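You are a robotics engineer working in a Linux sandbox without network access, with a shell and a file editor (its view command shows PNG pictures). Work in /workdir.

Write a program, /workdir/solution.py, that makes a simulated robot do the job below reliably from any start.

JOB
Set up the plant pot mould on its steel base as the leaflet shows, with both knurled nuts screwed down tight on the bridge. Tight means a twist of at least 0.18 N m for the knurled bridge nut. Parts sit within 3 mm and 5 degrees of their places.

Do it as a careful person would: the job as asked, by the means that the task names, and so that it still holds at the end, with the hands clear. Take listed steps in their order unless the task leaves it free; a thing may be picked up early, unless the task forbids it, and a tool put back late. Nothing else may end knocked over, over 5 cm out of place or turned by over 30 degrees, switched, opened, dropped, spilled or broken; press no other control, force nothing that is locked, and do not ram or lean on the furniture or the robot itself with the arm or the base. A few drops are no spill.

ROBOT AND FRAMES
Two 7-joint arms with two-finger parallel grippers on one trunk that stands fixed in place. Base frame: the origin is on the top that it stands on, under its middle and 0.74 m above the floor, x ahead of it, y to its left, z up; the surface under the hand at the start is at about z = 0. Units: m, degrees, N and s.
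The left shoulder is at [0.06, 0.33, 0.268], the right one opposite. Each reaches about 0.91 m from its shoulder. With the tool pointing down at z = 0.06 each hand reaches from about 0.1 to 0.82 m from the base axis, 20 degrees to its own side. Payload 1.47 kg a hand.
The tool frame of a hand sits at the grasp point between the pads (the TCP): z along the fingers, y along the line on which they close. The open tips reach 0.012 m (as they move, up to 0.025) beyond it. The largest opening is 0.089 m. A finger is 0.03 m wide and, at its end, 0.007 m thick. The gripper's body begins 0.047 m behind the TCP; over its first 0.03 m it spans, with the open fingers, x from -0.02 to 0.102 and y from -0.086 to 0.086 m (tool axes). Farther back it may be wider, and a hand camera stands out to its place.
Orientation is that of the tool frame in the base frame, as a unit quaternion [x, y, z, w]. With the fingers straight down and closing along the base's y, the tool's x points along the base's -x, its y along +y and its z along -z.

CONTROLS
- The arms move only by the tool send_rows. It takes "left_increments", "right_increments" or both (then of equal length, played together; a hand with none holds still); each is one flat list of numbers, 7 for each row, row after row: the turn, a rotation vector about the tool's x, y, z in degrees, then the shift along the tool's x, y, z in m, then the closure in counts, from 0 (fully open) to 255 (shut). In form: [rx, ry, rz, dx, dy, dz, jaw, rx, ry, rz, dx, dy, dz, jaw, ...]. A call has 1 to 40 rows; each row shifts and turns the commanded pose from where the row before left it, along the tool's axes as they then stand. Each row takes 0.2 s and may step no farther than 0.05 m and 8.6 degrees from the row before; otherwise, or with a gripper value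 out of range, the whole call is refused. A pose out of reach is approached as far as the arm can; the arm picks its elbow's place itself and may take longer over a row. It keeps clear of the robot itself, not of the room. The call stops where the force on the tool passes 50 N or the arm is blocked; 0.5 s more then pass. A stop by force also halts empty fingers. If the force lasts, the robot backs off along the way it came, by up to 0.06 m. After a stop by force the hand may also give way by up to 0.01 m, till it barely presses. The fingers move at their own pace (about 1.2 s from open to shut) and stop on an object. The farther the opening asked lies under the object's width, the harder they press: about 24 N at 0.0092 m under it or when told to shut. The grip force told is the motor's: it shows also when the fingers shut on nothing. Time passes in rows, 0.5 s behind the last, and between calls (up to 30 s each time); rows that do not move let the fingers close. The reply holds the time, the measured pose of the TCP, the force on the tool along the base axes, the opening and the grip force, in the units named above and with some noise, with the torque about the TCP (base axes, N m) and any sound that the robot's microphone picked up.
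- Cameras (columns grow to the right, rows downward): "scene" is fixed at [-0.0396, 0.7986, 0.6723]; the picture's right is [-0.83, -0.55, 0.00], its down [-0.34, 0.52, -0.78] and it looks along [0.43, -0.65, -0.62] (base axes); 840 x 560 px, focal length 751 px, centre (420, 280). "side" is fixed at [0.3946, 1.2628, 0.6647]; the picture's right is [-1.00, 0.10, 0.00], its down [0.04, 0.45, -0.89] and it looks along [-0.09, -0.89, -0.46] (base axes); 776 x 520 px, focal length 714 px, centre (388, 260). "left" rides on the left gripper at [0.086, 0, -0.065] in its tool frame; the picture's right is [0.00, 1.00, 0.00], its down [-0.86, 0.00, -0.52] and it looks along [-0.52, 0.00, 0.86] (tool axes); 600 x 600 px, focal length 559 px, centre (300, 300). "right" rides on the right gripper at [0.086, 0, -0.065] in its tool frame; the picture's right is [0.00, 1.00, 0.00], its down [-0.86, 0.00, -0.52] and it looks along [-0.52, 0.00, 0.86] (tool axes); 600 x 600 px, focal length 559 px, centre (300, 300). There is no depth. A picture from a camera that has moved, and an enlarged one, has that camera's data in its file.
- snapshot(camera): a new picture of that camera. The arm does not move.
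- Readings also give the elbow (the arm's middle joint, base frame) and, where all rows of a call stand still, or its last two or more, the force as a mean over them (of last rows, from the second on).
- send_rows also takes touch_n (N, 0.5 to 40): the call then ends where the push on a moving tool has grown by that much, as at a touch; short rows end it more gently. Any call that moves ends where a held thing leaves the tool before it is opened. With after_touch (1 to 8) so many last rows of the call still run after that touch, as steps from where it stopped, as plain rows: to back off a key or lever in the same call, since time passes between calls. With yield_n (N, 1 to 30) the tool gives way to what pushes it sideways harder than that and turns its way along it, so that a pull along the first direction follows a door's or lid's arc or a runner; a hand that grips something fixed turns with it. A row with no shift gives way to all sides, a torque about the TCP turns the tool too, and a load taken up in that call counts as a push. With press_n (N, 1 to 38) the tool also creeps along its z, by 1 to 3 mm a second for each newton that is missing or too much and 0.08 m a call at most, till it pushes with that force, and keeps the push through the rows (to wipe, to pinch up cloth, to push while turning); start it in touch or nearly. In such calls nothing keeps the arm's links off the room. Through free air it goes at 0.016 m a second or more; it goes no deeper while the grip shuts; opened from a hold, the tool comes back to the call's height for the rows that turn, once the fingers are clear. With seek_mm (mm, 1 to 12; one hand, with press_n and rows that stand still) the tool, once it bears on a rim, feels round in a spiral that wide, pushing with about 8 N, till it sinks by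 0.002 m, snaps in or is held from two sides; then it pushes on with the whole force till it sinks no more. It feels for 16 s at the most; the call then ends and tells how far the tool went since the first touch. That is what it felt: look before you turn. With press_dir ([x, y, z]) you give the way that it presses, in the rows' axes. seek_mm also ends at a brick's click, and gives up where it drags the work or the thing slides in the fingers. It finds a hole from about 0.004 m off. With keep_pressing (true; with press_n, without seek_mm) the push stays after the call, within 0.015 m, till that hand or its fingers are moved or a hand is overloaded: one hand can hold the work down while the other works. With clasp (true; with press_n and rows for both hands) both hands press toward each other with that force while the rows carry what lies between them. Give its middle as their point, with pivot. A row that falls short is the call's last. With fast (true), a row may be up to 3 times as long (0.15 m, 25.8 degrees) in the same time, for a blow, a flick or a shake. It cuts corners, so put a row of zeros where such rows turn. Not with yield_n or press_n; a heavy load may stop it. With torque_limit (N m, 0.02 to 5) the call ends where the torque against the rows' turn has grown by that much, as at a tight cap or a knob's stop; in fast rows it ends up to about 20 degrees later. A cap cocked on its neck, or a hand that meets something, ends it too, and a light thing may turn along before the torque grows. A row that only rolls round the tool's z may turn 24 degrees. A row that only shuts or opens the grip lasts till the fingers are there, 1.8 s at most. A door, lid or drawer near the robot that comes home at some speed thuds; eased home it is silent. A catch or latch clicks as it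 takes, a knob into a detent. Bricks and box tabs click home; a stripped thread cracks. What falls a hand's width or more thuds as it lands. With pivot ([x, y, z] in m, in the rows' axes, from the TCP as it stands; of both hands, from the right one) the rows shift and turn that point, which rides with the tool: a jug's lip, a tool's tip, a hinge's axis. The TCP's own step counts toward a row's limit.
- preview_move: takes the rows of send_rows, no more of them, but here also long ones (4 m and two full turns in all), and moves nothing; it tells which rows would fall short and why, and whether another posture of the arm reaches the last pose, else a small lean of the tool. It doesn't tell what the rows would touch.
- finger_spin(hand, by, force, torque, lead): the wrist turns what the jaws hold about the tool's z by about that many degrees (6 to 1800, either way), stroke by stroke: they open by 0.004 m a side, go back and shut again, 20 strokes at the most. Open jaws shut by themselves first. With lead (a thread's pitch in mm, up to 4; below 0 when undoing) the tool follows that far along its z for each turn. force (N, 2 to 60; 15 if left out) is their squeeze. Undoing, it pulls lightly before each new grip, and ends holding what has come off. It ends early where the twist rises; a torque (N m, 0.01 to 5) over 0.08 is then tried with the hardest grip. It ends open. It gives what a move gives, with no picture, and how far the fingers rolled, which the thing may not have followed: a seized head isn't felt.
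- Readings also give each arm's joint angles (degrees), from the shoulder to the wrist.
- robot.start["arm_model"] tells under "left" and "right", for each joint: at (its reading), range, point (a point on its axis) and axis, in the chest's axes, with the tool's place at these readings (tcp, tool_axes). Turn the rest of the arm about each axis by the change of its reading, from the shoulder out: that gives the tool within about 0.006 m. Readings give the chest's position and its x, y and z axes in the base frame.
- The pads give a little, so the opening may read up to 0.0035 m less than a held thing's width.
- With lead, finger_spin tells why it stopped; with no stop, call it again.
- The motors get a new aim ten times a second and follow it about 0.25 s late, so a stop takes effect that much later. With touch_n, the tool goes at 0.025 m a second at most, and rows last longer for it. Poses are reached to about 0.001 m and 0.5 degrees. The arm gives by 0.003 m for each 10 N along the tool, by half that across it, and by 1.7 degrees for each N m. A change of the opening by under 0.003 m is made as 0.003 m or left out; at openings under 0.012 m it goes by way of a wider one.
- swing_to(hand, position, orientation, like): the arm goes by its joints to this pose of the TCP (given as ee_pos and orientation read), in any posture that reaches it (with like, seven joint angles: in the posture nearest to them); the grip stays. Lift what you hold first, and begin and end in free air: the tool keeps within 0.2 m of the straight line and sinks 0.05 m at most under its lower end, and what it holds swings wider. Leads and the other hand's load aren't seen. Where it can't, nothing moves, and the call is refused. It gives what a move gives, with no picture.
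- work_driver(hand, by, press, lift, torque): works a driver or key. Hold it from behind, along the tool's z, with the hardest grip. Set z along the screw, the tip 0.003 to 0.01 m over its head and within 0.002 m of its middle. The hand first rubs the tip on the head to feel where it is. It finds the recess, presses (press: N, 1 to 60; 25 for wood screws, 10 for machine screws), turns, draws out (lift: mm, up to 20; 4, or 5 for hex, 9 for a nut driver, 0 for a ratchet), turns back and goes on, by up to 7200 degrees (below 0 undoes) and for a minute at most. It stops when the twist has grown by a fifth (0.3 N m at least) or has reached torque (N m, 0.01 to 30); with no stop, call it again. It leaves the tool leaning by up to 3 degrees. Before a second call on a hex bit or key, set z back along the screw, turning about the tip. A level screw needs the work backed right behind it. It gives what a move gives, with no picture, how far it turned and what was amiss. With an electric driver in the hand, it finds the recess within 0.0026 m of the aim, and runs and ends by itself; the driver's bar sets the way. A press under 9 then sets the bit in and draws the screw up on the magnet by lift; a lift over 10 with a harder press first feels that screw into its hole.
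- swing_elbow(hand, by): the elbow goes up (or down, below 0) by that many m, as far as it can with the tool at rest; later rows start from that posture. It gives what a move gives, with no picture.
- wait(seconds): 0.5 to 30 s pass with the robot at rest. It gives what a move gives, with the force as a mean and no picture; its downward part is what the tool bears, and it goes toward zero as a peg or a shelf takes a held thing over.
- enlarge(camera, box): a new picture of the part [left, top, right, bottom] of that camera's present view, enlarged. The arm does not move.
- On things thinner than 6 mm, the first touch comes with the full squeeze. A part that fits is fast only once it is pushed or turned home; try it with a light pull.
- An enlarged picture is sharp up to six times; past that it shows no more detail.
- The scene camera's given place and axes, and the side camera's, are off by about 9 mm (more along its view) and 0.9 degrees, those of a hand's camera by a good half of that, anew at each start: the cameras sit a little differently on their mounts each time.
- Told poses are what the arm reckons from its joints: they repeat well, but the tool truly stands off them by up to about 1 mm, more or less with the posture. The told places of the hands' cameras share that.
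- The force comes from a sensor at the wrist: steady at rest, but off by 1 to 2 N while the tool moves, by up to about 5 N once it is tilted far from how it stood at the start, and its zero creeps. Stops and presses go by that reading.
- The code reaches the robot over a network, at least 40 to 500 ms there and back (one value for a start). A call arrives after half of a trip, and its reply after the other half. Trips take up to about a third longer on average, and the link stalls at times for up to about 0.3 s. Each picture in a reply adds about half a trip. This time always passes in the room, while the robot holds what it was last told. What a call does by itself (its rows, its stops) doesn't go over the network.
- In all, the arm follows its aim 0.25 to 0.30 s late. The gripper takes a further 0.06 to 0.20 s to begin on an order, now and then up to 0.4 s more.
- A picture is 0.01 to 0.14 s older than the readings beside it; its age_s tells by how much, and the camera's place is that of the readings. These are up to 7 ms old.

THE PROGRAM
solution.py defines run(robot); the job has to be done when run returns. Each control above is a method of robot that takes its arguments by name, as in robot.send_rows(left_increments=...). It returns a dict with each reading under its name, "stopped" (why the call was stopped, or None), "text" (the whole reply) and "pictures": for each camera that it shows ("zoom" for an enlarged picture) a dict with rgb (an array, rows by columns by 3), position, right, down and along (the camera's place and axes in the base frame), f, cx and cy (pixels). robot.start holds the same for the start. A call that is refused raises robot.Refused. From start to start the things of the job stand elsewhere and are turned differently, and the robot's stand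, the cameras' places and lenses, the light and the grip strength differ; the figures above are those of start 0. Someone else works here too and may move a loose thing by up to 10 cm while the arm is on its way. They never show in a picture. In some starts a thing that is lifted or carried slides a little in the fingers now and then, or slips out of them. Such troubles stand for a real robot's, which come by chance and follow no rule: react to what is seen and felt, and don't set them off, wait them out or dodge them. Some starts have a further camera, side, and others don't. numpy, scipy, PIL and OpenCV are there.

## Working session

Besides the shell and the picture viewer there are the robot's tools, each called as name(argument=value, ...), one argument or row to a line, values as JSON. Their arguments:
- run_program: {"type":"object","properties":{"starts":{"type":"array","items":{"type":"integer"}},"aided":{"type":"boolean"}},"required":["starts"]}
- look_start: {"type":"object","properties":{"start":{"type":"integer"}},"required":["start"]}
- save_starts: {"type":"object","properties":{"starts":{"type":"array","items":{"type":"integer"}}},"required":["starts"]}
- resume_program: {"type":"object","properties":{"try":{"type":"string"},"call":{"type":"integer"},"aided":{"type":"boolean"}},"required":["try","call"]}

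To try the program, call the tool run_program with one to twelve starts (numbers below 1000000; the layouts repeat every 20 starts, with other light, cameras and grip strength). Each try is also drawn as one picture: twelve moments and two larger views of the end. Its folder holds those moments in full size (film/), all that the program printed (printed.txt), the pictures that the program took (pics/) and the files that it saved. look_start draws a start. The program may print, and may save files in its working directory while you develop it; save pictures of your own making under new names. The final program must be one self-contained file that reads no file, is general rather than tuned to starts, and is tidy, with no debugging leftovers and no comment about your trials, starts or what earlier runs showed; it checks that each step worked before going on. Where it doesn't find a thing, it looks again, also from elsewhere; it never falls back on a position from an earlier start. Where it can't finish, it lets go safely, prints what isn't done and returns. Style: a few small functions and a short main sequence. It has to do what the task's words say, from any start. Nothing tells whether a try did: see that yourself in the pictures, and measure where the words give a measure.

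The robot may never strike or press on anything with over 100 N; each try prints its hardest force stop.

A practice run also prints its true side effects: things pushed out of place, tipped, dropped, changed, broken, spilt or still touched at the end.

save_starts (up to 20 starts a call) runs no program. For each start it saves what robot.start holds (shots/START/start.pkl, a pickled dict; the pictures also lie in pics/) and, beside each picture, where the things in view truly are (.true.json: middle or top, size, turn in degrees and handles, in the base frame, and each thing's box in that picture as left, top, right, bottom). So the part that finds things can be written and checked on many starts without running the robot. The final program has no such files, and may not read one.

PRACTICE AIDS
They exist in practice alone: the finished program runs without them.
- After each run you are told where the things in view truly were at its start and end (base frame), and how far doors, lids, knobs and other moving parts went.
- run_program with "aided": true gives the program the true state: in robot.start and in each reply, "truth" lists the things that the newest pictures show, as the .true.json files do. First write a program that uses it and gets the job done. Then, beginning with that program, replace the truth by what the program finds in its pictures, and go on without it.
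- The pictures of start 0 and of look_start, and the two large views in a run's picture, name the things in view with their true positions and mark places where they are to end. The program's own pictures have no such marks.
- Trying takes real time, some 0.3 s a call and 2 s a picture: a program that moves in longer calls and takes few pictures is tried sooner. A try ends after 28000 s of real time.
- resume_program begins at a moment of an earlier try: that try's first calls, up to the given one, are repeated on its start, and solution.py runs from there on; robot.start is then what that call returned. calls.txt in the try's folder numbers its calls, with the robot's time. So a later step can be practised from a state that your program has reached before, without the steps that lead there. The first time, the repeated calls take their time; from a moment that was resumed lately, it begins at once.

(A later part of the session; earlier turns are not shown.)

```bash
cd /workdir; ls; cat build.sh; wc -l src/*.py solution.py; diff -r src dev/src_046 | head -300
```

```text
__pycache__
build.sh
dev
pics
runs
shots
solution.py
src
start0
#!/bin/bash
cd /workdir
cat src/a_geometry.py src/b_vision.py src/c_arm.py src/d_task.py > solution.py
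if [ "$1" != final ]; then cat src/z_dev.py >> solution.py; fi
if [ -n "$2" ]; then cat "$2" >> solution.py; fi
python3 -m py_compile solution.py && wc -l solution.py
   276 src/a_geometry.py
   283 src/b_vision.py
   164 src/c_arm.py
   625 src/d_task.py
   102 src/z_dev.py
  1450 solution.py
  2900 total
diff -r src/b_vision.py dev/src_046/b_vision.py
57,65d56
<     @functools.cached_property
<     def sharpness(self):
<         """For eight directions, how surely an edge across that direction lies at each pixel: from 0 to 255."""
<         dx, dy = (cv2.Sobel(self.image, -1, *order, scale=1 / 8) for order in ((1, 0), (0, 1)))
<         slopes = [norm(dx * np.cos(a) + dy * np.sin(a), axis=2) for a in np.arange(8, dtype=np.float32) * np.pi / 8]
<         strengths = ((slope - np.maximum(2 * slopes[i - 4], cv2.blur(slope, (9, 9))) - 0.002).clip(0)
<                      for i, slope in enumerate(slopes))
<         return [np.uint8(255 * s / (s + 0.006) + 0.5) for s in strengths]
< 
67c58
<         """The same for an edge within spread pixels."""
---
>         """For eight directions, how surely an edge across that direction lies within spread pixels."""
68a60,63
>             dx, dy = (cv2.Sobel(self.image, -1, *order, scale=1 / 8) for order in ((1, 0), (0, 1)))
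>             slopes = np.array([norm(dx * np.cos(a) + dy * np.sin(a), axis=2) for a in np.arange(8) * np.pi / 8])
>             soft = np.array([cv2.blur(slope, (9, 9)) for slope in slopes])
>             strength = (slopes - np.maximum(2 * np.roll(slopes, 4, 0), soft) - 0.002).clip(0)
70c65,66
<             self.maps[spread] = np.array([cv2.blur(cv2.dilate(s, disc), (spread + 1 | 1,) * 2) for s in self.sharpness])
---
>             self.maps[spread] = np.array([cv2.blur(cv2.dilate(s / (s + 0.006), disc), (spread + 1 | 1,) * 2)
>                                           for s in strength.astype(np.float32)])
99c95
<         rating = mean_of(self.ridges(max(1, round(spread * self.scale(T)))), layers, points[some], 50) / 255
---
>         rating = mean_of(self.ridges(max(1, round(spread * self.scale(T)))), layers, points[some], 0.2)
diff -r src/d_task.py dev/src_046/d_task.py
43d42
<         self.seat = self.lookout = None         # once it is mounted: its seat, and the arm and pose that it was checked from
86a86
>         self.loose, self.seats = list(self.parts), {name: list(seats) for name, seats in SEATS.items()}
94,110d93
<     @property
<     def loose(self):
<         return [part for part in self.parts if part.seat is None]
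< 
<     @property
<     def mounted(self):
<         return [part for part in self.parts if part.seat is not None]
< 
<     def set_seat(self, part, seat):
<         """From now on count a part as one with the base or, with no seat, as loose."""
<         part.seat, self.base.shape = seat, base_shape()
<         for part in self.mounted:
<             self.base.shape.join(part.shape, part.seat)
< 
<     def free_seats(self, part):
<         return [seats for seats in SEATS[part.name] if not any(other.seat is T for other in self.mounted for T in seats)]
< 
164,165d146
<         if self.base.shape.gaps(apply(inv(self.base.pose) @ T, hand.corners)).min() < MM:
<             return np.inf
183c164
<                     for seats in self.free_seats(part) for T in seats), key=lambda option: option[0])
---
>                     for seats in self.seats[part.name] for T in seats), key=lambda option: option[0])
186,188c167,169
<         """The free seat that a part lies nearest to, and the part's pose in it."""
<         return min(((T, inv(self.base.pose @ T) @ part.pose) for seats in self.free_seats(part) for T in seats),
<                    key=lambda option: norm(option[1] - np.eye(4)))
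---
>         """The number of the free seat that a part lies nearest to, that seat, and the part's pose in it."""
>         return min(((n, T, inv(self.base.pose @ T) @ part.pose) for n, seats in enumerate(self.seats[part.name])
>                     for T in seats), key=lambda option: norm(option[2] - np.eye(4)))
192c173
<         error = self.nearest_seat(part)[1]
---
>         error = self.nearest_seat(part)[2]
283c264
<     seats = [bench.base.pose @ seats[0] for seats in bench.free_seats(part)] if part is bench.loose[0] else []
---
>     seats = [bench.base.pose @ seats[0] for seats in bench.seats[part.name]] if part is bench.loose[0] else []
433,437c414,415
<         way_out = [rise(z) @ part.pose @ grasp @ rise(-0.04) for z in (0, 0.03, 0.06)]
<         for arm in bench.arms:
<             burden = bench.burden(arm, part.pose @ grasp, part, width=width)
<             if burden < np.inf and all(bench.burden(arm, T, part, width=width) < np.inf for T in way_out):
<                 options.append((cost + burden, arm, grasp, width))
---
>         burdens = [(bench.burden(arm, part.pose @ grasp, part, width=width), arm) for arm in bench.arms]
>         options += [(cost + burden, arm, grasp, width) for burden, arm in burdens if burden < np.inf]
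447d424
<     arm.move(T @ rise(-0.04), step=0.008)
553,564d529
< def check_seat(bench, arm, part):
<     """Look whether the part under the hand sits in a seat, and count it as mounted if so."""
<     view = arm.look()
<     locate(bench, view, bench.base)
<     locate(bench, view, part)
<     seat, error = bench.nearest_seat(part)
<     if distance(error, np.eye(4)) > 2.5 * MM or tilt_of(error) > 4:
<         raise Trouble(f"the {part.name} doesn't sit right")
<     part.lookout = arm, inv(bench.base.pose) @ arm.aim
<     bench.set_seat(part, seat)
< 
< 
571c536,543
<     check_seat(bench, arm, part)
---
>     view = arm.look()
>     locate(bench, view, bench.base)
>     locate(bench, view, part)
>     number, seat, error = bench.nearest_seat(part)
>     if distance(error, np.eye(4)) > 2.5 * MM or tilt_of(error) > 4:
>         raise Trouble(f"the {part.name} doesn't sit right")
>     bench.base.shape.join(part.shape, seat)
>     bench.loose.remove(part)
573,584c545
< 
< 
< def check_mould(bench):
<     """See that the parts mounted last haven't been knocked out of their seats."""
<     for part in [part for part in bench.mounted if part.name == bench.mounted[-1].name != "nut"]:
<         arm, T = part.lookout
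<         bench.go_to(arm, arm.clear(bench.base.pose @ T))
<         arm.set_gap(opening_for(part.width))
<         arm.lower(bench.base.pose @ T)
<         part.pose = bench.base.pose @ part.seat
<         bench.set_seat(part, None)
<         check_seat(bench, arm, part)
---
>     del bench.seats[part.name][number]
594c555
<     """From any state: the cameras known, the hands empty, everything found and the mould in order at a good place."""
---
>     """From any state: the cameras known, the hands empty, everything found and the base at a good place."""
600c561
<     if not bench.mounted and not bench.handy(bench.base.pose):
---
>     if len(bench.seats["half"]) == 2 and not bench.handy(bench.base.pose):
602,604d562
<     if bench.mounted and not bench.seated(bench.loose[0]):
<         stand_up(bench, bench.loose[0])
<         check_mould(bench)
diff -r src/z_dev.py dev/src_046/z_dev.py
30c30
<     _log(f"view {self.n} {arm.side} tool {_f(arm.pose @ DOWN)} gap {arm.gap * 1000:.1f} rss {__import__('resource').getrusage(0).ru_maxrss // 1024}")
---
>     _log(f"view {self.n} {arm.side} tool {_f(arm.pose @ DOWN)} gap {arm.gap * 1000:.1f}")
83c83
<     _log("## in", arm.load.name, r, nudge, (twist_of(bench.nearest_seat(arm.load)[1]) * _K).round(1))
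---
>     _log("## in", arm.load.name, r, nudge, (twist_of(bench.nearest_seat(arm.load)[2]) * _K).round(1))
89c89
<     if distance(r[1], np.eye(4)) < 0.02: _log("#  seat error", part.name, (twist_of(r[1]) * _K).round(1))
---
>     if distance(r[2], np.eye(4)) < 0.02: _log("#  seat error", part.name, (twist_of(r[2]) * _K).round(1))
```

```bash
cd /workdir; cat src/d_task.py
```

```text
# ---------------------------------------------------------------- the parts

THREAD = 0.007          # how far a nut goes down its stud
ROUND = range(0, 360, 30)


def seat(x, z, yaws):
    """A place on the base, as all the poses that are the same to its part."""
    return [pose((x * MM, 0, z * MM)) @ spin(yaw) for yaw in yaws]


SEATS = {"half": [seat(0, 10, [0]), seat(0, 10, [180])], "collar": [seat(0, 44, (0, 180))],
         "core": [seat(0, 22, ROUND)], "bridge": [seat(0, 88, (0, 180))],
         "nut": [seat(75, 100, ROUND), seat(-75, 100, ROUND)]}

# The offsets from its seat (mm) at which a part's aim is checked on its way in.
WAY_IN = {"half": [(0, 4, 126), (0, 4, 64), (0, 3, 8)], "collar": [(0, 0, 92), (0, 0, 30)],
          "core": [(0, 0, 114), (0, 0, 50), (0, 0, 14)], "bridge": [(0, 35, 48), (0, 0, 27)],
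          "nut": [(0, 0, 36), (0, 0, 14)]}


# How a part may come to rest when it is dropped, as turns about its x and y.
FALLS = {"half": [(90, 0), (-90, 0), (0, 90), (0, -90), (180, 0)], "collar": [(20, 0), (0, 20)], "core": [(90, 0)],
         "bridge": [(45, 0), (90, 0)], "nut": [(45, 0), (90, 0), (135, 0), (180, 0)]}

# Where else it can be gripped then: a point between the pads, the turns that bring y onto the closing line, the width.
ALONG_X, ALONG_Y, ALONG_Z = [(0, 0, 90), (0, 0, -90)], [(0, 0, 0), (0, 0, 180)], [(90, 0, 0), (-90, 0, 0)]
ACROSS = [(0, 0, yaw) for yaw in ROUND]
GRIPS = {"half": [((0, 18, 26), ALONG_X, 64), ((26, 18, 26), ALONG_Y, 36), ((-26, 18, 26), ALONG_Y, 36)],
         "collar": [((0, 0, 8), ALONG_Y, 82), ((46, 0, 8), ALONG_Y, 20), ((-46, 0, 8), ALONG_Y, 20)],
         "core": [((0, 0, 42), ACROSS, 36)], "nut": [((0, 0, 7), ACROSS, 28), ((0, 0, 7), ALONG_Z, 14)],
         "bridge": [((x, 0, 7), ALONG_Y, 24) for x in (0, 35, -35)] + [((20, y, 6), ALONG_Z, 12) for y in (6, -6)]}


class Thing:
    """What a thing looks like and how it is held: the fingertips' place and gap (mm), and the hand's yaws."""

    def __init__(self, name, shape, colour, yaws, spot=(0, 0, 0), width=30, holds=(), levels=(BOARD, 0)):
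        self.name, self.shape, self.colour, self.yaws = name, shape, colour, yaws
        self.width, self.leans, self.pose, self.taken_at = width * MM, [0], None, None
        self.seat = self.lookout = None         # once it is mounted: its seat, and the arm and pose that it was checked from
        self.leeway = [3, 3, 0.7, 0.7, 0.7, 3]
        self.levels = list(levels) + [BOARD + seats[0][2, 3] for seats in SEATS.get(name, ())[:1]]
        self.grasps = [pose(np.array(spot) * MM) @ rise(tip_reach(self.width)) @ spin(yaw) @ DOWN for yaw in holds]
        inside = shape.cloud[shape.gaps(shape.cloud) < -0.9 * MM]
        self.middle, self.body = inside.mean(0), np.random.default_rng(0).permutation(inside)[:30]
        self.falls = [[self.resting(spin(yaw) @ pose(turn=(*fall, 0))) for yaw in range(0, 360, yaws.step)]
                      for fall in [(0, 0)] + FALLS.get(name, [])]

    def resting(self, T):
        """The thing turned like T, at rest on the plane z = 0 with its middle over the origin."""
        return pose((*-apply(T, self.middle)[:2], -self.shape.lowest(T))) @ T

    def keep_way_round(self):
        """From now on, don't look for it with its two ends swapped."""
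        yaw = round(yaw_of(self.pose))
        self.yaws = range(yaw - 40, yaw + 41, self.yaws.step)


def the_parts():
    """The loose parts in the leaflet's order."""
    def half():
        return Thing("half", half_shape(), "pink", range(0, 360, 10), (0, 20, 36), 58, (90, 270))

    def nut():
        return Thing("nut", nut_shape(), "brass", range(0, 1, 30), (0, 0, 2.5), 28, ROUND, (BOARD, 0, BOARD + 0.1 + THREAD))
    return [half(), half(),
            Thing("collar", collar_shape(), "blue", range(0, 180, 6), (0, 0, 3), 82, (0, 180)),
            Thing("core", core_shape(), "white", range(0, 1, 10), (0, 0, 48), 16, ROUND),
            Thing("bridge", bridge_shape(), "dark", range(0, 180, 4), (0, 0, 2), 24, (0, 180), (BOARD + 0.01, BOARD, 0)),
            nut(), nut()]


# ---------------------------------------------------------------- the work place

class Bench:
    """The two arms and where everything stands."""

    def __init__(self, robot):
        self.arms = [Arm(robot, "left"), Arm(robot, "right")]
        self.board = Thing("board", board_shape(), "any", range(0, 1, 360))
        self.base = Thing("base", base_shape(), "any", range(0, 180, 4), (0, 0, 11.5), 10, range(45, 360, 90), [BOARD])
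        self.base.leans = (0, -1.5, -3, -4.5)      # it may hang over the board's near edge
        self.parts = the_parts()
        columns = [((0, 0), 45, 0)] + [(arm.shoulder[:2], 65, 0) for arm in self.arms]
        columns += [(arm.shoulder[:2] - (0, 0.07 * np.sign(arm.shoulder[1])), 50, 210) for arm in self.arms]
        wall = grid(0.3, 0.02, np.eye(3)[::2]) + (0.3, WALL, 0.3)
        self.fixed = np.vstack([wall] + [circle(0, z, r, 32) * MM + (*foot, 0)
                                         for foot, r, low in columns for z in range(low, 350, 20)])
        self.errand, self.setbacks = None, []       # the arm and pose last gone for, and those that ended in trouble

    @property
    def loose(self):
        return [part for part in self.parts if part.seat is None]

    @property
    def mounted(self):
        return [part for part in self.parts if part.seat is not None]

    def set_seat(self, part, seat):
        """From now on count a part as one with the base or, with no seat, as loose."""
        part.seat, self.base.shape = seat, base_shape()
        for part in self.mounted:
            self.base.shape.join(part.shape, part.seat)

    def free_seats(self, part):
        return [seats for seats in SEATS[part.name] if not any(other.seat is T for other in self.mounted for T in seats)]

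    def others(self, thing):
        return [t for t in [self.base] + self.loose if t is not thing and t.pose is not None]

    def obstacles(self, thing):
        return np.vstack([apply(t.pose, t.shape.cloud) for t in self.others(thing) + [self.board]] + [self.fixed])

    def handy(self, T, spare=0.0):
        """Whether T lies well within the reach of both hands."""
        return all(0.255 + spare < arm.radius(T) < 0.61 - spare for arm in self.arms)

    def over_floor(self, points):
        """How high the lowest of the points is over the board, or over the table beside it."""
        x, y, z = apply(inv(self.board.pose), points).T
        return (z + BOARD * ((abs(x) > 0.173) | (abs(y) > 0.403))).min()

    def free_spot(self, thing, stances, near, suits):
        """The spot on the board nearest to a pose that suits and leaves the thing room; a handy one if there is any."""
        obstacles = self.obstacles(thing)
        spots = [pose(apply(self.board.pose, shift)) for shift in grid((0.12, 0.3), 0.01)]
        for spot in sorted(spots, key=lambda spot: distance(spot, near) + (not self.handy(spot, 0.01))):
            around = obstacles[norm(obstacles - spot[:3, 3], axis=1) < 0.2]
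            for T in (spot @ stance for stance in stances):
                if thing.shape.gaps(apply(inv(T), around)).min(initial=1) > 0.028 and suits(T):
                    return T
        raise Trouble(f"there is no room for the {thing.name}")

    def park(self, arm, room_for=None):
        """Stand an arm aside: the left one turns outward unless the other is or has to come close to its foot."""
        right = [T for T in (self.arms[1].aim, room_for) if T is not None]
        outward = arm.side == "left" and min(map(arm.radius, right)) > 0.29
        T = arm.over(0.37, 35, 0.33) if outward else arm.over(0.45 if arm.side == "left" else 0.37, 0, 0.33)
        if distance(arm.aim, T) > 0.01:
            arm.lift()
            arm.swing(T)

    def go_to(self, arm, T):
        """Bring a hand to a pose that is clear of everything, or near it, with the other arm out of its way."""
        self.errand, other = (arm, T), self.arms[arm is self.arms[0]]
        self.park(other, T)
        arm.lift()
        if other.radius(arm.aim) < 0.2:         # leave the other arm's foot before turning
            arm.move(other.beyond(arm.aim, 0.27), step=0.02)
        if arm.load:
            arm.carry(T)
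        else:
            arm.swing(other.beyond(T, 0.19))

    def burden(self, arm, T, thing, rolls=(0,), width=None):
        """How awkward it is to hold a thing at the tool pose T and roll it; infinite where it can't be done."""
        hand = hand_shape(opening_for(width or thing.width))
        cramped = arm.radius(T @ rise(-0.2)) < 0.21 or arm.side == "left" and T[1, 3] < -0.15
        if cramped or arm.radius(T) > 0.675 or self.over_floor(apply(T, hand.cloud)) < 1.5 * MM:
            return np.inf
        if self.base.shape.gaps(apply(inv(self.base.pose) @ T, hand.corners)).min() < MM:
            return np.inf
        joints = arm.posture(T)
        if joints is None or joints[6] + max(rolls) > 172 or arm.posture(at_height(T, TRAVEL)) is None:
            return np.inf
        obstacles, wrist = self.obstacles(thing), arm.forward(joints)[1][5]
        around = apply(inv(T), obstacles)
        around = around[norm(around[:, :2], axis=1) < 0.13]
        room = min(wrist[2] - 0.09, norm(obstacles[obstacles[:, 2] < 0.13] - wrist, axis=1).min() - 0.07,
                   *(hand.gaps(apply(spin(-roll), around)).min(initial=1) for roll in rolls))
        squeeze = np.inf if room < MM else 4 * max(0, 1 - room / 0.012)
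        failures = sum(1 / (1 + (norm(turn_of(inv(T) @ F)) / 20) ** 2) for other, F in self.setbacks
                       if other is arm and norm((T - F)[:2, 3]) < 0.05)
        return ((arm.radius(T @ rise(-0.2)) - 0.42) / 0.2) ** 2 + (joints[6] / 140) ** 4 + squeeze + 5 ** failures - 1

    def best_seat(self, arm, part, grasp):
        """The least awkward free seat for a part held like this: (burden, pose on the base)."""
        rolls = (0, 45, 90) if part.name == "nut" else (0,)
        return min(((self.burden(arm, self.base.pose @ T @ grasp, part, rolls), T)
                    for seats in self.free_seats(part) for T in seats), key=lambda option: option[0])

    def nearest_seat(self, part):
        """The free seat that a part lies nearest to, and the part's pose in it."""
        return min(((T, inv(self.base.pose @ T) @ part.pose) for seats in self.free_seats(part) for T in seats),
                   key=lambda option: norm(option[1] - np.eye(4)))

    def seated(self, part):
        """Whether a part is in a seat, or a nut on its way there."""
        error = self.nearest_seat(part)[1]
        return norm(error[:2, 3]) < 8 * MM and abs(error[2, 3]) < THREAD + 4 * MM and tilt_of(error) < 5

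    def stands(self, part):
        error = inv(at_rest(part, part.pose, self.others(part))) @ part.pose
        return abs(error[2, 3]) < 4 * MM and tilt_of(error) < 5


# ---------------------------------------------------------------- finding things

CLEAR, PLAUSIBLE = 0.33, 0.27      # how well a thing has to suit a view: anywhere, and where it is expected
WORK_PLACE = np.array([(0.34, 0.1), (0.2, 0.5)])      # its middle, and how far it extends either way
TABLE = np.array([(0.3, 0.075), (0.275, 0.575)])        # the same for where a dropped part may get to
GLANCES = (0, 40, -40)  # turns of the hand for one look at the work place after another


def overview(bench, arm, turn):
    """Pictures of this arm's side of the work place."""
    for y in (0.42, 0.18) if arm.side == "left" else (-0.15, 0.06):
        bench.go_to(arm, pose((0.47, y, 0.33)) @ spin(180 + turn) @ DOWN)
        if arm.closure:
            arm.set_gap(WIDEST)
        yield arm.look()


def look_round(bench, arm, part, T):
    """Pictures from three sides, as the hand rolls about the tool pose T."""
    bench.go_to(arm, at_height(T @ spin(-120), max(T[2, 3], TRAVEL)))
    arm.set_gap(opening_for(part.width))
    for roll in (-120, 0, 120):
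        if arm.move(T @ spin(roll)):
            raise Trouble(f"the hand was stopped over the {part.name}")
        yield arm.look()


def candidates(bench, thing, views, stances, middle, reach, height=0.0):
    """Likely places for a thing, other than where its twin is seen, as (rating, pose, view)."""
    twins = [t for t in bench.parts if t.name == thing.name and t is not thing and t.pose is not None]
    return [(rating, T, view) for view in views for rating, T in scan(view, thing, stances, middle, reach, height)
            if rating > 0.3 and view.hidden(apply(T, thing.body), twins, 3 * MM).mean() < 0.5]


def confirm(bench, thing, found):
    """Take the best of the (rating, pose, view) for an upright thing's pose, if it bears a closer look."""
    tried = [(*settle(view, thing, T, bench.others(thing)), rating) for rating, T, view in found]
    quality, T, _ = max(tried, key=lambda t: t[0] * t[2], default=(0, None, 0))
    if quality > CLEAR:
        thing.pose = T
    return quality > CLEAR


def guess(thing, views, poses):
    return [(0.8, T, view) for T in poses for view in views if view.shows(apply(T, thing.body)).mean() > 0.7]


def find(bench, thing, views, middle, reach, poses=()):
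    """Search the views for an upright thing within reach of a point and at the given poses; tells whether it is there."""
    found = candidates(bench, thing, views, [spin(yaw) for yaw in thing.yaws], middle, reach)
    return confirm(bench, thing, leading(found, 6) + guess(thing, views, poses))


def examine(bench, part, T):
    """See from close by whether a part is near T, and how it lies."""
    place, looks = pose(apply(T, part.middle)), []
    ground = BOARD + max(0, part.shape.lowest(T) - part.levels[0])
    for arm, slant, away in itertools.product(bench.arms, (0, 20, -20, -40), (0.13, 0.06)[:1 + (part.name == "nut")]):
        T = arm.facing(place) @ pose(turn=(0, slant, 0)) @ rise(-away)
        looks.append((bench.burden(arm, T, part, range(-120, 121, 30)) + abs(slant) / 10 + away * 100, arm, T))
    cost, arm, T = min(looks, key=lambda look: look[0])
    part.pose = None
    if cost < np.inf:
        quality, T = lie_of(list(look_round(bench, arm, part, T)), part, (*place[:2, 3], ground), bench.others(part))
        if part.name in ("collar", "bridge") and tilt_of(T) > 90:      # these are the same either way up
            T = T @ pose(part.middle, (180, 0, 0)) @ pose(-part.middle)
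        sunk = np.clip(-bench.over_floor(apply(T, part.shape.corners)), 0, 1.5 * MM)
        part.pose = rise(sunk) @ T if quality > CLEAR else None
    return part.pose is not None


def likely_places(bench, part, views, middle, reach, heights):
    """The three places where a part most likely lies, any way up."""
    found = [option for z in heights for option in candidates(bench, part, views, sum(part.falls, []), middle, reach, z)]
    places = []
    for _, T, _ in sorted(found, key=lambda option: -option[0]):
        if all(distance(T, place) > 0.07 for place in places):
            places.append(T)
< truncated lines 278-288 >
...np.arange(0.014, 0.11, 0.015))
    return any(examine(bench, part, T) for area in (on_table, on_mould) for T in likely_places(bench, part, views, *area))


def locate(bench, view, thing):
    """Bring a thing's pose up to date."""
    quality, T = settle(view, thing, thing.pose, bench.others(thing))
    if quality < PLAUSIBLE:
        raise Trouble(f"the {thing.name} isn't where it was")
    thing.pose = T


def calibrate(bench, arm):
    """Learn how a camera truly sits: seen from three sides, a part's mean place lies on the tool's axis."""
    part = the_parts()[0]
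    part.levels = [BOARD + z * MM for z in (0, -5, 5, -10, 10, -15, 15)]      # its distance is not known yet
    part.leeway = [15, 15, 15, 1, 1, 5]
    if not any(find(bench, part, [view], np.array((0.33, view.tool[1, 3])), 0.24)
               for turn in GLANCES for view in overview(bench, arm, turn)):
        raise Trouble(f"the {arm.side} camera sees no mould half")
    middle = arm.facing(part.pose, 0.25)
    seen, true, views = [], [], []
    for height in (0.3, 0.15):
        for view in look_round(bench, arm, part, at_height(middle, height)):
            if not find(bench, part, [view], middle[:2, 3], 0.05):
                raise Trouble("the half isn't where it was")
            for _ in range(2):
                part.pose = fit([view], part.shape, part.pose, part.leeway)[0]
            part.keep_way_round()
            views.append(view)
            seen.append((inv(view.camera) @ part.pose)[:3, 3])
        centre = (*np.mean([view.tool[:2, 3] for view in views[-3:]], axis=0), BOARD)
        true += [apply(inv(view.frame), centre) for view in views[-3:]]
    seen_means, true_means = (np.reshape(points, (2, 3, 3)).mean(1) for points in (seen, true))
    axis = np.cross(*((far - near) / norm(far - near) for far, near in (seen_means, true_means)))
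    mount = pose(true_means[1], np.degrees(axis)) @ pose(-seen_means[1])
    places = np.array([apply(view.frame @ mount, point) for view, point in zip(views, seen)])
    if np.ptp(places[:, :2], axis=0).max() > 2.5 * MM:
        raise Trouble(f"the {arm.side} camera's pictures disagree")
    arm.mount, arm.calibrated = mount, True


def survey(bench):
    """Find the board, the base and all loose parts; looks again from elsewhere where need be."""
    rounds = ([view for arm in bench.arms for view in overview(bench, arm, turn)] for turn in GLANCES)
    views, board, base = next(rounds), bench.board, bench.base
    poses = [pose((*WORK_PLACE[0], BOARD)) @ spin(a) for a in range(-6, 7, 2)]
    T = best_of(views, board, poses, grid((0.08, 0.2), 0.008), 0.008)[1]
    board.pose = at_height(fit(views, board.shape, T, [10, 10, 1, 0.1, 0.1, 2], reach=8 * MM)[0], BOARD)
    for part in bench.loose:
        if part.pose is not None and not (bench.stands(part) and confirm(bench, part, guess(part, views, [part.pose]))):
            part.pose = None

    def found(thing):
        if thing is base:
            return find(bench, base, views, *WORK_PLACE, [] if base.pose is None else [base.pose])
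        return thing.pose is not None or search(bench, thing, views)
    for thing in [base] + bench.loose:
        while not found(thing):
            more = next(rounds, None)
            if not more:
                raise Trouble(f"the {thing.name} can't be seen")
            views += more
    base.keep_way_round()


# ---------------------------------------------------------------- handling the parts

TILTS = np.array([pose(turn=(x, y, 0)) @ DOWN for x in range(-45, 46, 3) for y in range(-60, 61, 3)
                  if np.hypot(x, y) < 61])      # of the hand


def choose_grasp(bench, part):
    """The arm and grasp that suit both picking a part up and, if there is one such, seating it."""
    options = []
    for arm in bench.arms:
        seating = None
        for grasp in part.grasps:
            picking = bench.burden(arm, part.pose @ grasp, part)
            if picking < np.inf and part is not bench.base and (seating is None or len(part.yaws) > 1):
                seating = min(bench.best_seat(arm, part, grasp)[0], 100)
            options.append((picking + (seating or 0), arm, grasp))
    burden, arm, grasp = min(options, key=lambda option: option[0])
    if burden == np.inf:
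        raise Trouble(f"no hand can get at the {part.name}")
    return arm, grasp


def reach_for(bench, part, arm, grasp):
    """Bring the open fingers round a part, looking at it on the way."""
    bench.go_to(arm, arm.clear(part.pose @ grasp))
    arm.set_gap(opening_for(part.width))
    for height in (apply(part.pose, part.shape.cloud)[:, 2].max() + 0.035, None):
        locate(bench, arm.look(), part)
        T = at_rest(part, part.pose, bench.others(part)) @ grasp
        if arm.lower(T @ rise(T[2, 3] - height) if height else T) > 2 * MM:
            raise Trouble(f"the hand met something on its way to the {part.name}")


def best_stance(part, grasp, width):
    """The most upright way in which a part held like this can be set down without the hand touching the board."""
    hand = hand_shape(opening_for(width))
    ups = TILTS[:, 2, :3]
    room = (hand.corners @ ups.T).min(0) - (apply(inv(grasp), part.shape.corners) @ ups.T).min(0)
    return part.resting(TILTS[np.argmax(ups @ grasp[2, :3] + np.minimum(room / MM, 1.6) * 100)] @ inv(grasp))


def put_down(bench, arm):
    """Set the held part on the board, as upright as the grip allows."""
    part, grasp = arm.load, arm.grasp
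    stance = best_stance(part, grasp, arm.width)
    stances = sorted((spin(yaw) @ stance for yaw in ROUND), key=lambda T: norm(turn_of(inv(T) @ part.taken_at)))
    blocked = []

    def suits(T):
        return all(distance(T, spot) > 0.08 for spot in blocked) and bench.burden(arm, T @ grasp, part, width=arm.width) < 3
    for early in (12 * MM, 40 * MM):            # if it touches early at two spots, it has swung in the fingers
        spot = bench.free_spot(part, stances, part.taken_at, suits)
        bench.go_to(arm, arm.clear(spot @ grasp))
        if arm.lower(rise(-6 * MM) @ spot @ grasp, touch=5) < early:
            return arm.release()
        blocked.append(spot)
    raise Trouble(f"something is in the way of putting the {part.name} down")


def turning_grasps(part):
    """All ways to grip a part from above as it lies, as (cost, grasp, width); those that right it best cost least."""
    for point, closings, width in GRIPS[part.name]:
        hand = hand_shape(opening_for(width * MM))
        for closing, roll, aside, depth in itertools.product(closings, range(0, 360, 5), (0, 6, -6, 11, -11), (4, 7, 10)):
            tips = pose(np.array(point) * MM, closing) @ pose(turn=(0, roll, 0)) @ pose((aside * MM, 0, depth * MM))
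            grasp = tips @ rise(-tip_reach(width * MM))
            slant = tilt_of(part.pose @ grasp @ DOWN)
            if slant < 68 and hand.gaps(apply(inv(grasp), part.shape.cloud)).min() > 2 * MM:
                lean = np.radians(tilt_of(best_stance(part, grasp, width * MM))) * part.middle[2]
                hold = (aside / 6) ** 2 + 20 / depth + (point[0] / 30) ** 2
                yield (lean / 0.005) ** 4 + (slant / 45) ** 2 + hold, grasp, width * MM


def turn_over(bench, part):
    """Take a part as it lies, turn it as far toward upright as one grip allows, and set it on a free spot."""
    options = []
    for cost, grasp, width in sorted(turning_grasps(part), key=lambda option: option[0]):
        if options and cost > min(option[0] for option in options):
            break
        way_out = [rise(z) @ part.pose @ grasp @ rise(-0.04) for z in (0, 0.03, 0.06)]
        for arm in bench.arms:
            burden = bench.burden(arm, part.pose @ grasp, part, width=width)
            if burden < np.inf and all(bench.burden(arm, T, part, width=width) < np.inf for T in way_out):
                options.append((cost + burden, arm, grasp, width))
    if not options:
        raise Trouble(f"no hand can get at the {part.name}")
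    _, arm, grasp, width = min(options, key=lambda option: option[0])
    T = part.pose @ grasp
    bench.go_to(arm, arm.clear(T @ rise(-0.04)))
    arm.set_gap(opening_for(width))
    if arm.lower(T @ rise(-0.04)) or arm.lower(T) > 2 * MM:
        raise Trouble(f"the hand met something on its way to the {part.name}")
    arm.take(part, grasp, width)
    arm.move(T @ rise(-0.04), step=0.008)
    put_down(bench, arm)
    if not examine(bench, part, part.pose):
        raise Trouble(f"the {part.name} isn't where it was put")


def stand_up(bench, part):
    """See to it that a part stands upright where a hand can take it."""
    for _ in range(5):
        if bench.stands(part) and any(bench.burden(arm, part.pose @ grasp, part) < 10
                                      for arm in bench.arms for grasp in part.grasps):
            return
        turn_over(bench, part)
    raise Trouble(f"the {part.name} won't stand")


def draw_base_near(bench):
    """Slide the empty base by its pin toward where both hands reach it: along the board, as it may catch on its edge."""
    base, obstacles, shift = bench.base, bench.obstacles(bench.base), np.eye(4)

    def room(shift):
        return base.shape.gaps(apply(inv(shift @ base.pose), obstacles)).min()
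    for y in np.linspace(0, -base.pose[1, 3], 40):
        if bench.handy(shift @ base.pose, 0.01) or room(pose((0, y, 0))) < min(0.008, room(np.eye(4)) - MM):
            break
        shift = pose((0, y, 0))
    if abs(shift[1, 3]) > 0.012:
        arm, grasp = choose_grasp(bench, base)
        reach_for(bench, base, arm, grasp)
        arm.set_gap(0)
        arm.lower(shift @ arm.aim, step=0.005, touch=16)
        base.pose = arm.pose @ inv(grasp)
        arm.release()
        survey(bench)


def take_aim(bench, arm):
    """See how the held part lies in the fingers and where the base is."""
    view = arm.look()
    arm.grasp = in_hand(view, arm.load, arm.grasp, [bench.base])
    arm.load.pose = view.tool @ inv(arm.grasp)
    locate(bench, view, bench.base)


def thread_catches(arm):
    """Give the held nut a first turn under a light push; tells whether it then holds against a pull."""
    arm.move(arm.aim @ inv(arm.grasp) @ spin(-90) @ arm.grasp, press_n=4)
    start = arm.pose
    arm.move(rise(5 * MM) @ arm.aim, step=MM, touch_n=5)
    return distance(start, arm.pose) < 2 * MM


def insert(bench, arm, nudge):
    """One try at bringing the held part into a seat, aiming off by the nudge (mm); tells whether it went in."""
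    part = arm.load
    burden, seat = bench.best_seat(arm, part, arm.grasp)
    if burden == np.inf:
        raise Trouble(f"the {part.name} has to be taken another way")

    def tool_at(offset):
        return bench.base.pose @ seat @ pose(np.array(offset) * MM) @ arm.grasp
    bench.go_to(arm, tool_at(WAY_IN[part.name][0]))
    for offset in WAY_IN[part.name][1:]:
        take_aim(bench, arm)
        if arm.lower(tool_at(offset)):
            return False
    take_aim(bench, arm)
    arm.lower(tool_at((*nudge, offset[2] - 2)))
    arm.lower(tool_at((*nudge, -5)), step=0.002, touch=6)
    if part.name == "nut":
        return thread_catches(arm)
    home = tool_at((0, 0, 2.5))[2, 3]
    if arm.pose[2, 3] > home:
        arm.move(arm.aim, press_n=10, seek_mm=3)
    return arm.pose[2, 3] < home


def carry_over(bench, part):
    """Pick a part up and leave it in a seat; returns the arm."""
    stand_up(bench, part)
    arm, grasp = choose_grasp(bench, part)
    reach_for(bench, part, arm, grasp)
    arm.take(part, grasp, part.width)
    if not any(insert(bench, arm, nudge) for nudge in ((0, 0), (0, 0), (1.5, 0), (-1.5, 0), (0, 1.5), (0, -1.5))):
        raise Trouble(f"the {part.name} doesn't go in")
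    arm.release()
    return arm


def screw_down(bench, nut):
    """Spin a started nut down till it is tight; returns the arm."""
    holds = [(arm, arm.facing(upright(nut.pose) @ nut.grasps[0])) for arm in bench.arms]
    arm, T = min(holds, key=lambda hold: bench.burden(*hold, nut, (0, 45, 90, 135)))
    reach_for(bench, nut, arm, inv(upright(nut.pose)) @ T)
    for _ in range(3):
        reply = arm.read(arm.robot.finger_spin(hand=arm.side, by=1200, force=15, torque=0.3, lead=1.25))
        arm.aim = arm.pose
        if "rose to the torque" in reply["text"]:
            arm.release()
            nut.pose = nut.pose @ rise(-THREAD)
            return arm
        if reply["stopped"]:
            break
    raise Trouble("the nut doesn't come tight")


def check_seat(bench, arm, part):
    """Look whether the part under the hand sits in a seat, and count it as mounted if so."""
    view = arm.look()
    locate(bench, view, bench.base)
    locate(bench, view, part)
    seat, error = bench.nearest_seat(part)
    if distance(error, np.eye(4)) > 2.5 * MM or tilt_of(error) > 4:
        raise Trouble(f"the {part.name} doesn't sit right")
    part.lookout = arm, inv(bench.base.pose) @ arm.aim
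    bench.set_seat(part, seat)


def mount(bench, part):
    """Put a part in its place on the base, and see that it sits there."""
    if part.name != "nut" or not bench.seated(part):
        arm = carry_over(bench, part)
    if part.name == "nut":
        arm = screw_down(bench, part)
    check_seat(bench, arm, part)
    bench.setbacks.clear()


def check_mould(bench):
    """See that the parts mounted last haven't been knocked out of their seats."""
    for part in [part for part in bench.mounted if part.name == bench.mounted[-1].name != "nut"]:
        arm, T = part.lookout
        bench.go_to(arm, arm.clear(bench.base.pose @ T))
        arm.set_gap(opening_for(part.width))
        arm.lower(bench.base.pose @ T)
        part.pose = bench.base.pose @ part.seat
        bench.set_seat(part, None)
        check_seat(bench, arm, part)


def empty_hands(bench):
    for arm in bench.arms:
        if arm.load:
            put_down(bench, arm)


def get_ready(bench):
    """From any state: the cameras known, the hands empty, everything found and the mould in order at a good place."""
    for arm in bench.arms:
        if not arm.calibrated:
            calibrate(bench, arm)
    empty_hands(bench)
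    survey(bench)
    if not bench.mounted and not bench.handy(bench.base.pose):
        draw_base_near(bench)
    if bench.mounted and not bench.seated(bench.loose[0]):
        stand_up(bench, bench.loose[0])
        check_mould(bench)


def run(robot):
    bench = Bench(robot)
    for _ in range(30):
        try:
            get_ready(bench)
            while bench.loose:
                mount(bench, bench.loose[0])
            break
        except Trouble as why:
            print(f"Looking again: {why}.")
            bench.setbacks.append(bench.errand)
            bench.loose[0].pose = None
    try:
        empty_hands(bench)
        for arm in bench.arms:
            bench.park(arm)
    except Trouble as why:
        print(f"The hands aren't clear: {why}.")
    print("Not done: " + ", ".join(part.name for part in bench.loose) if bench.loose else "The mould is set up.")
```

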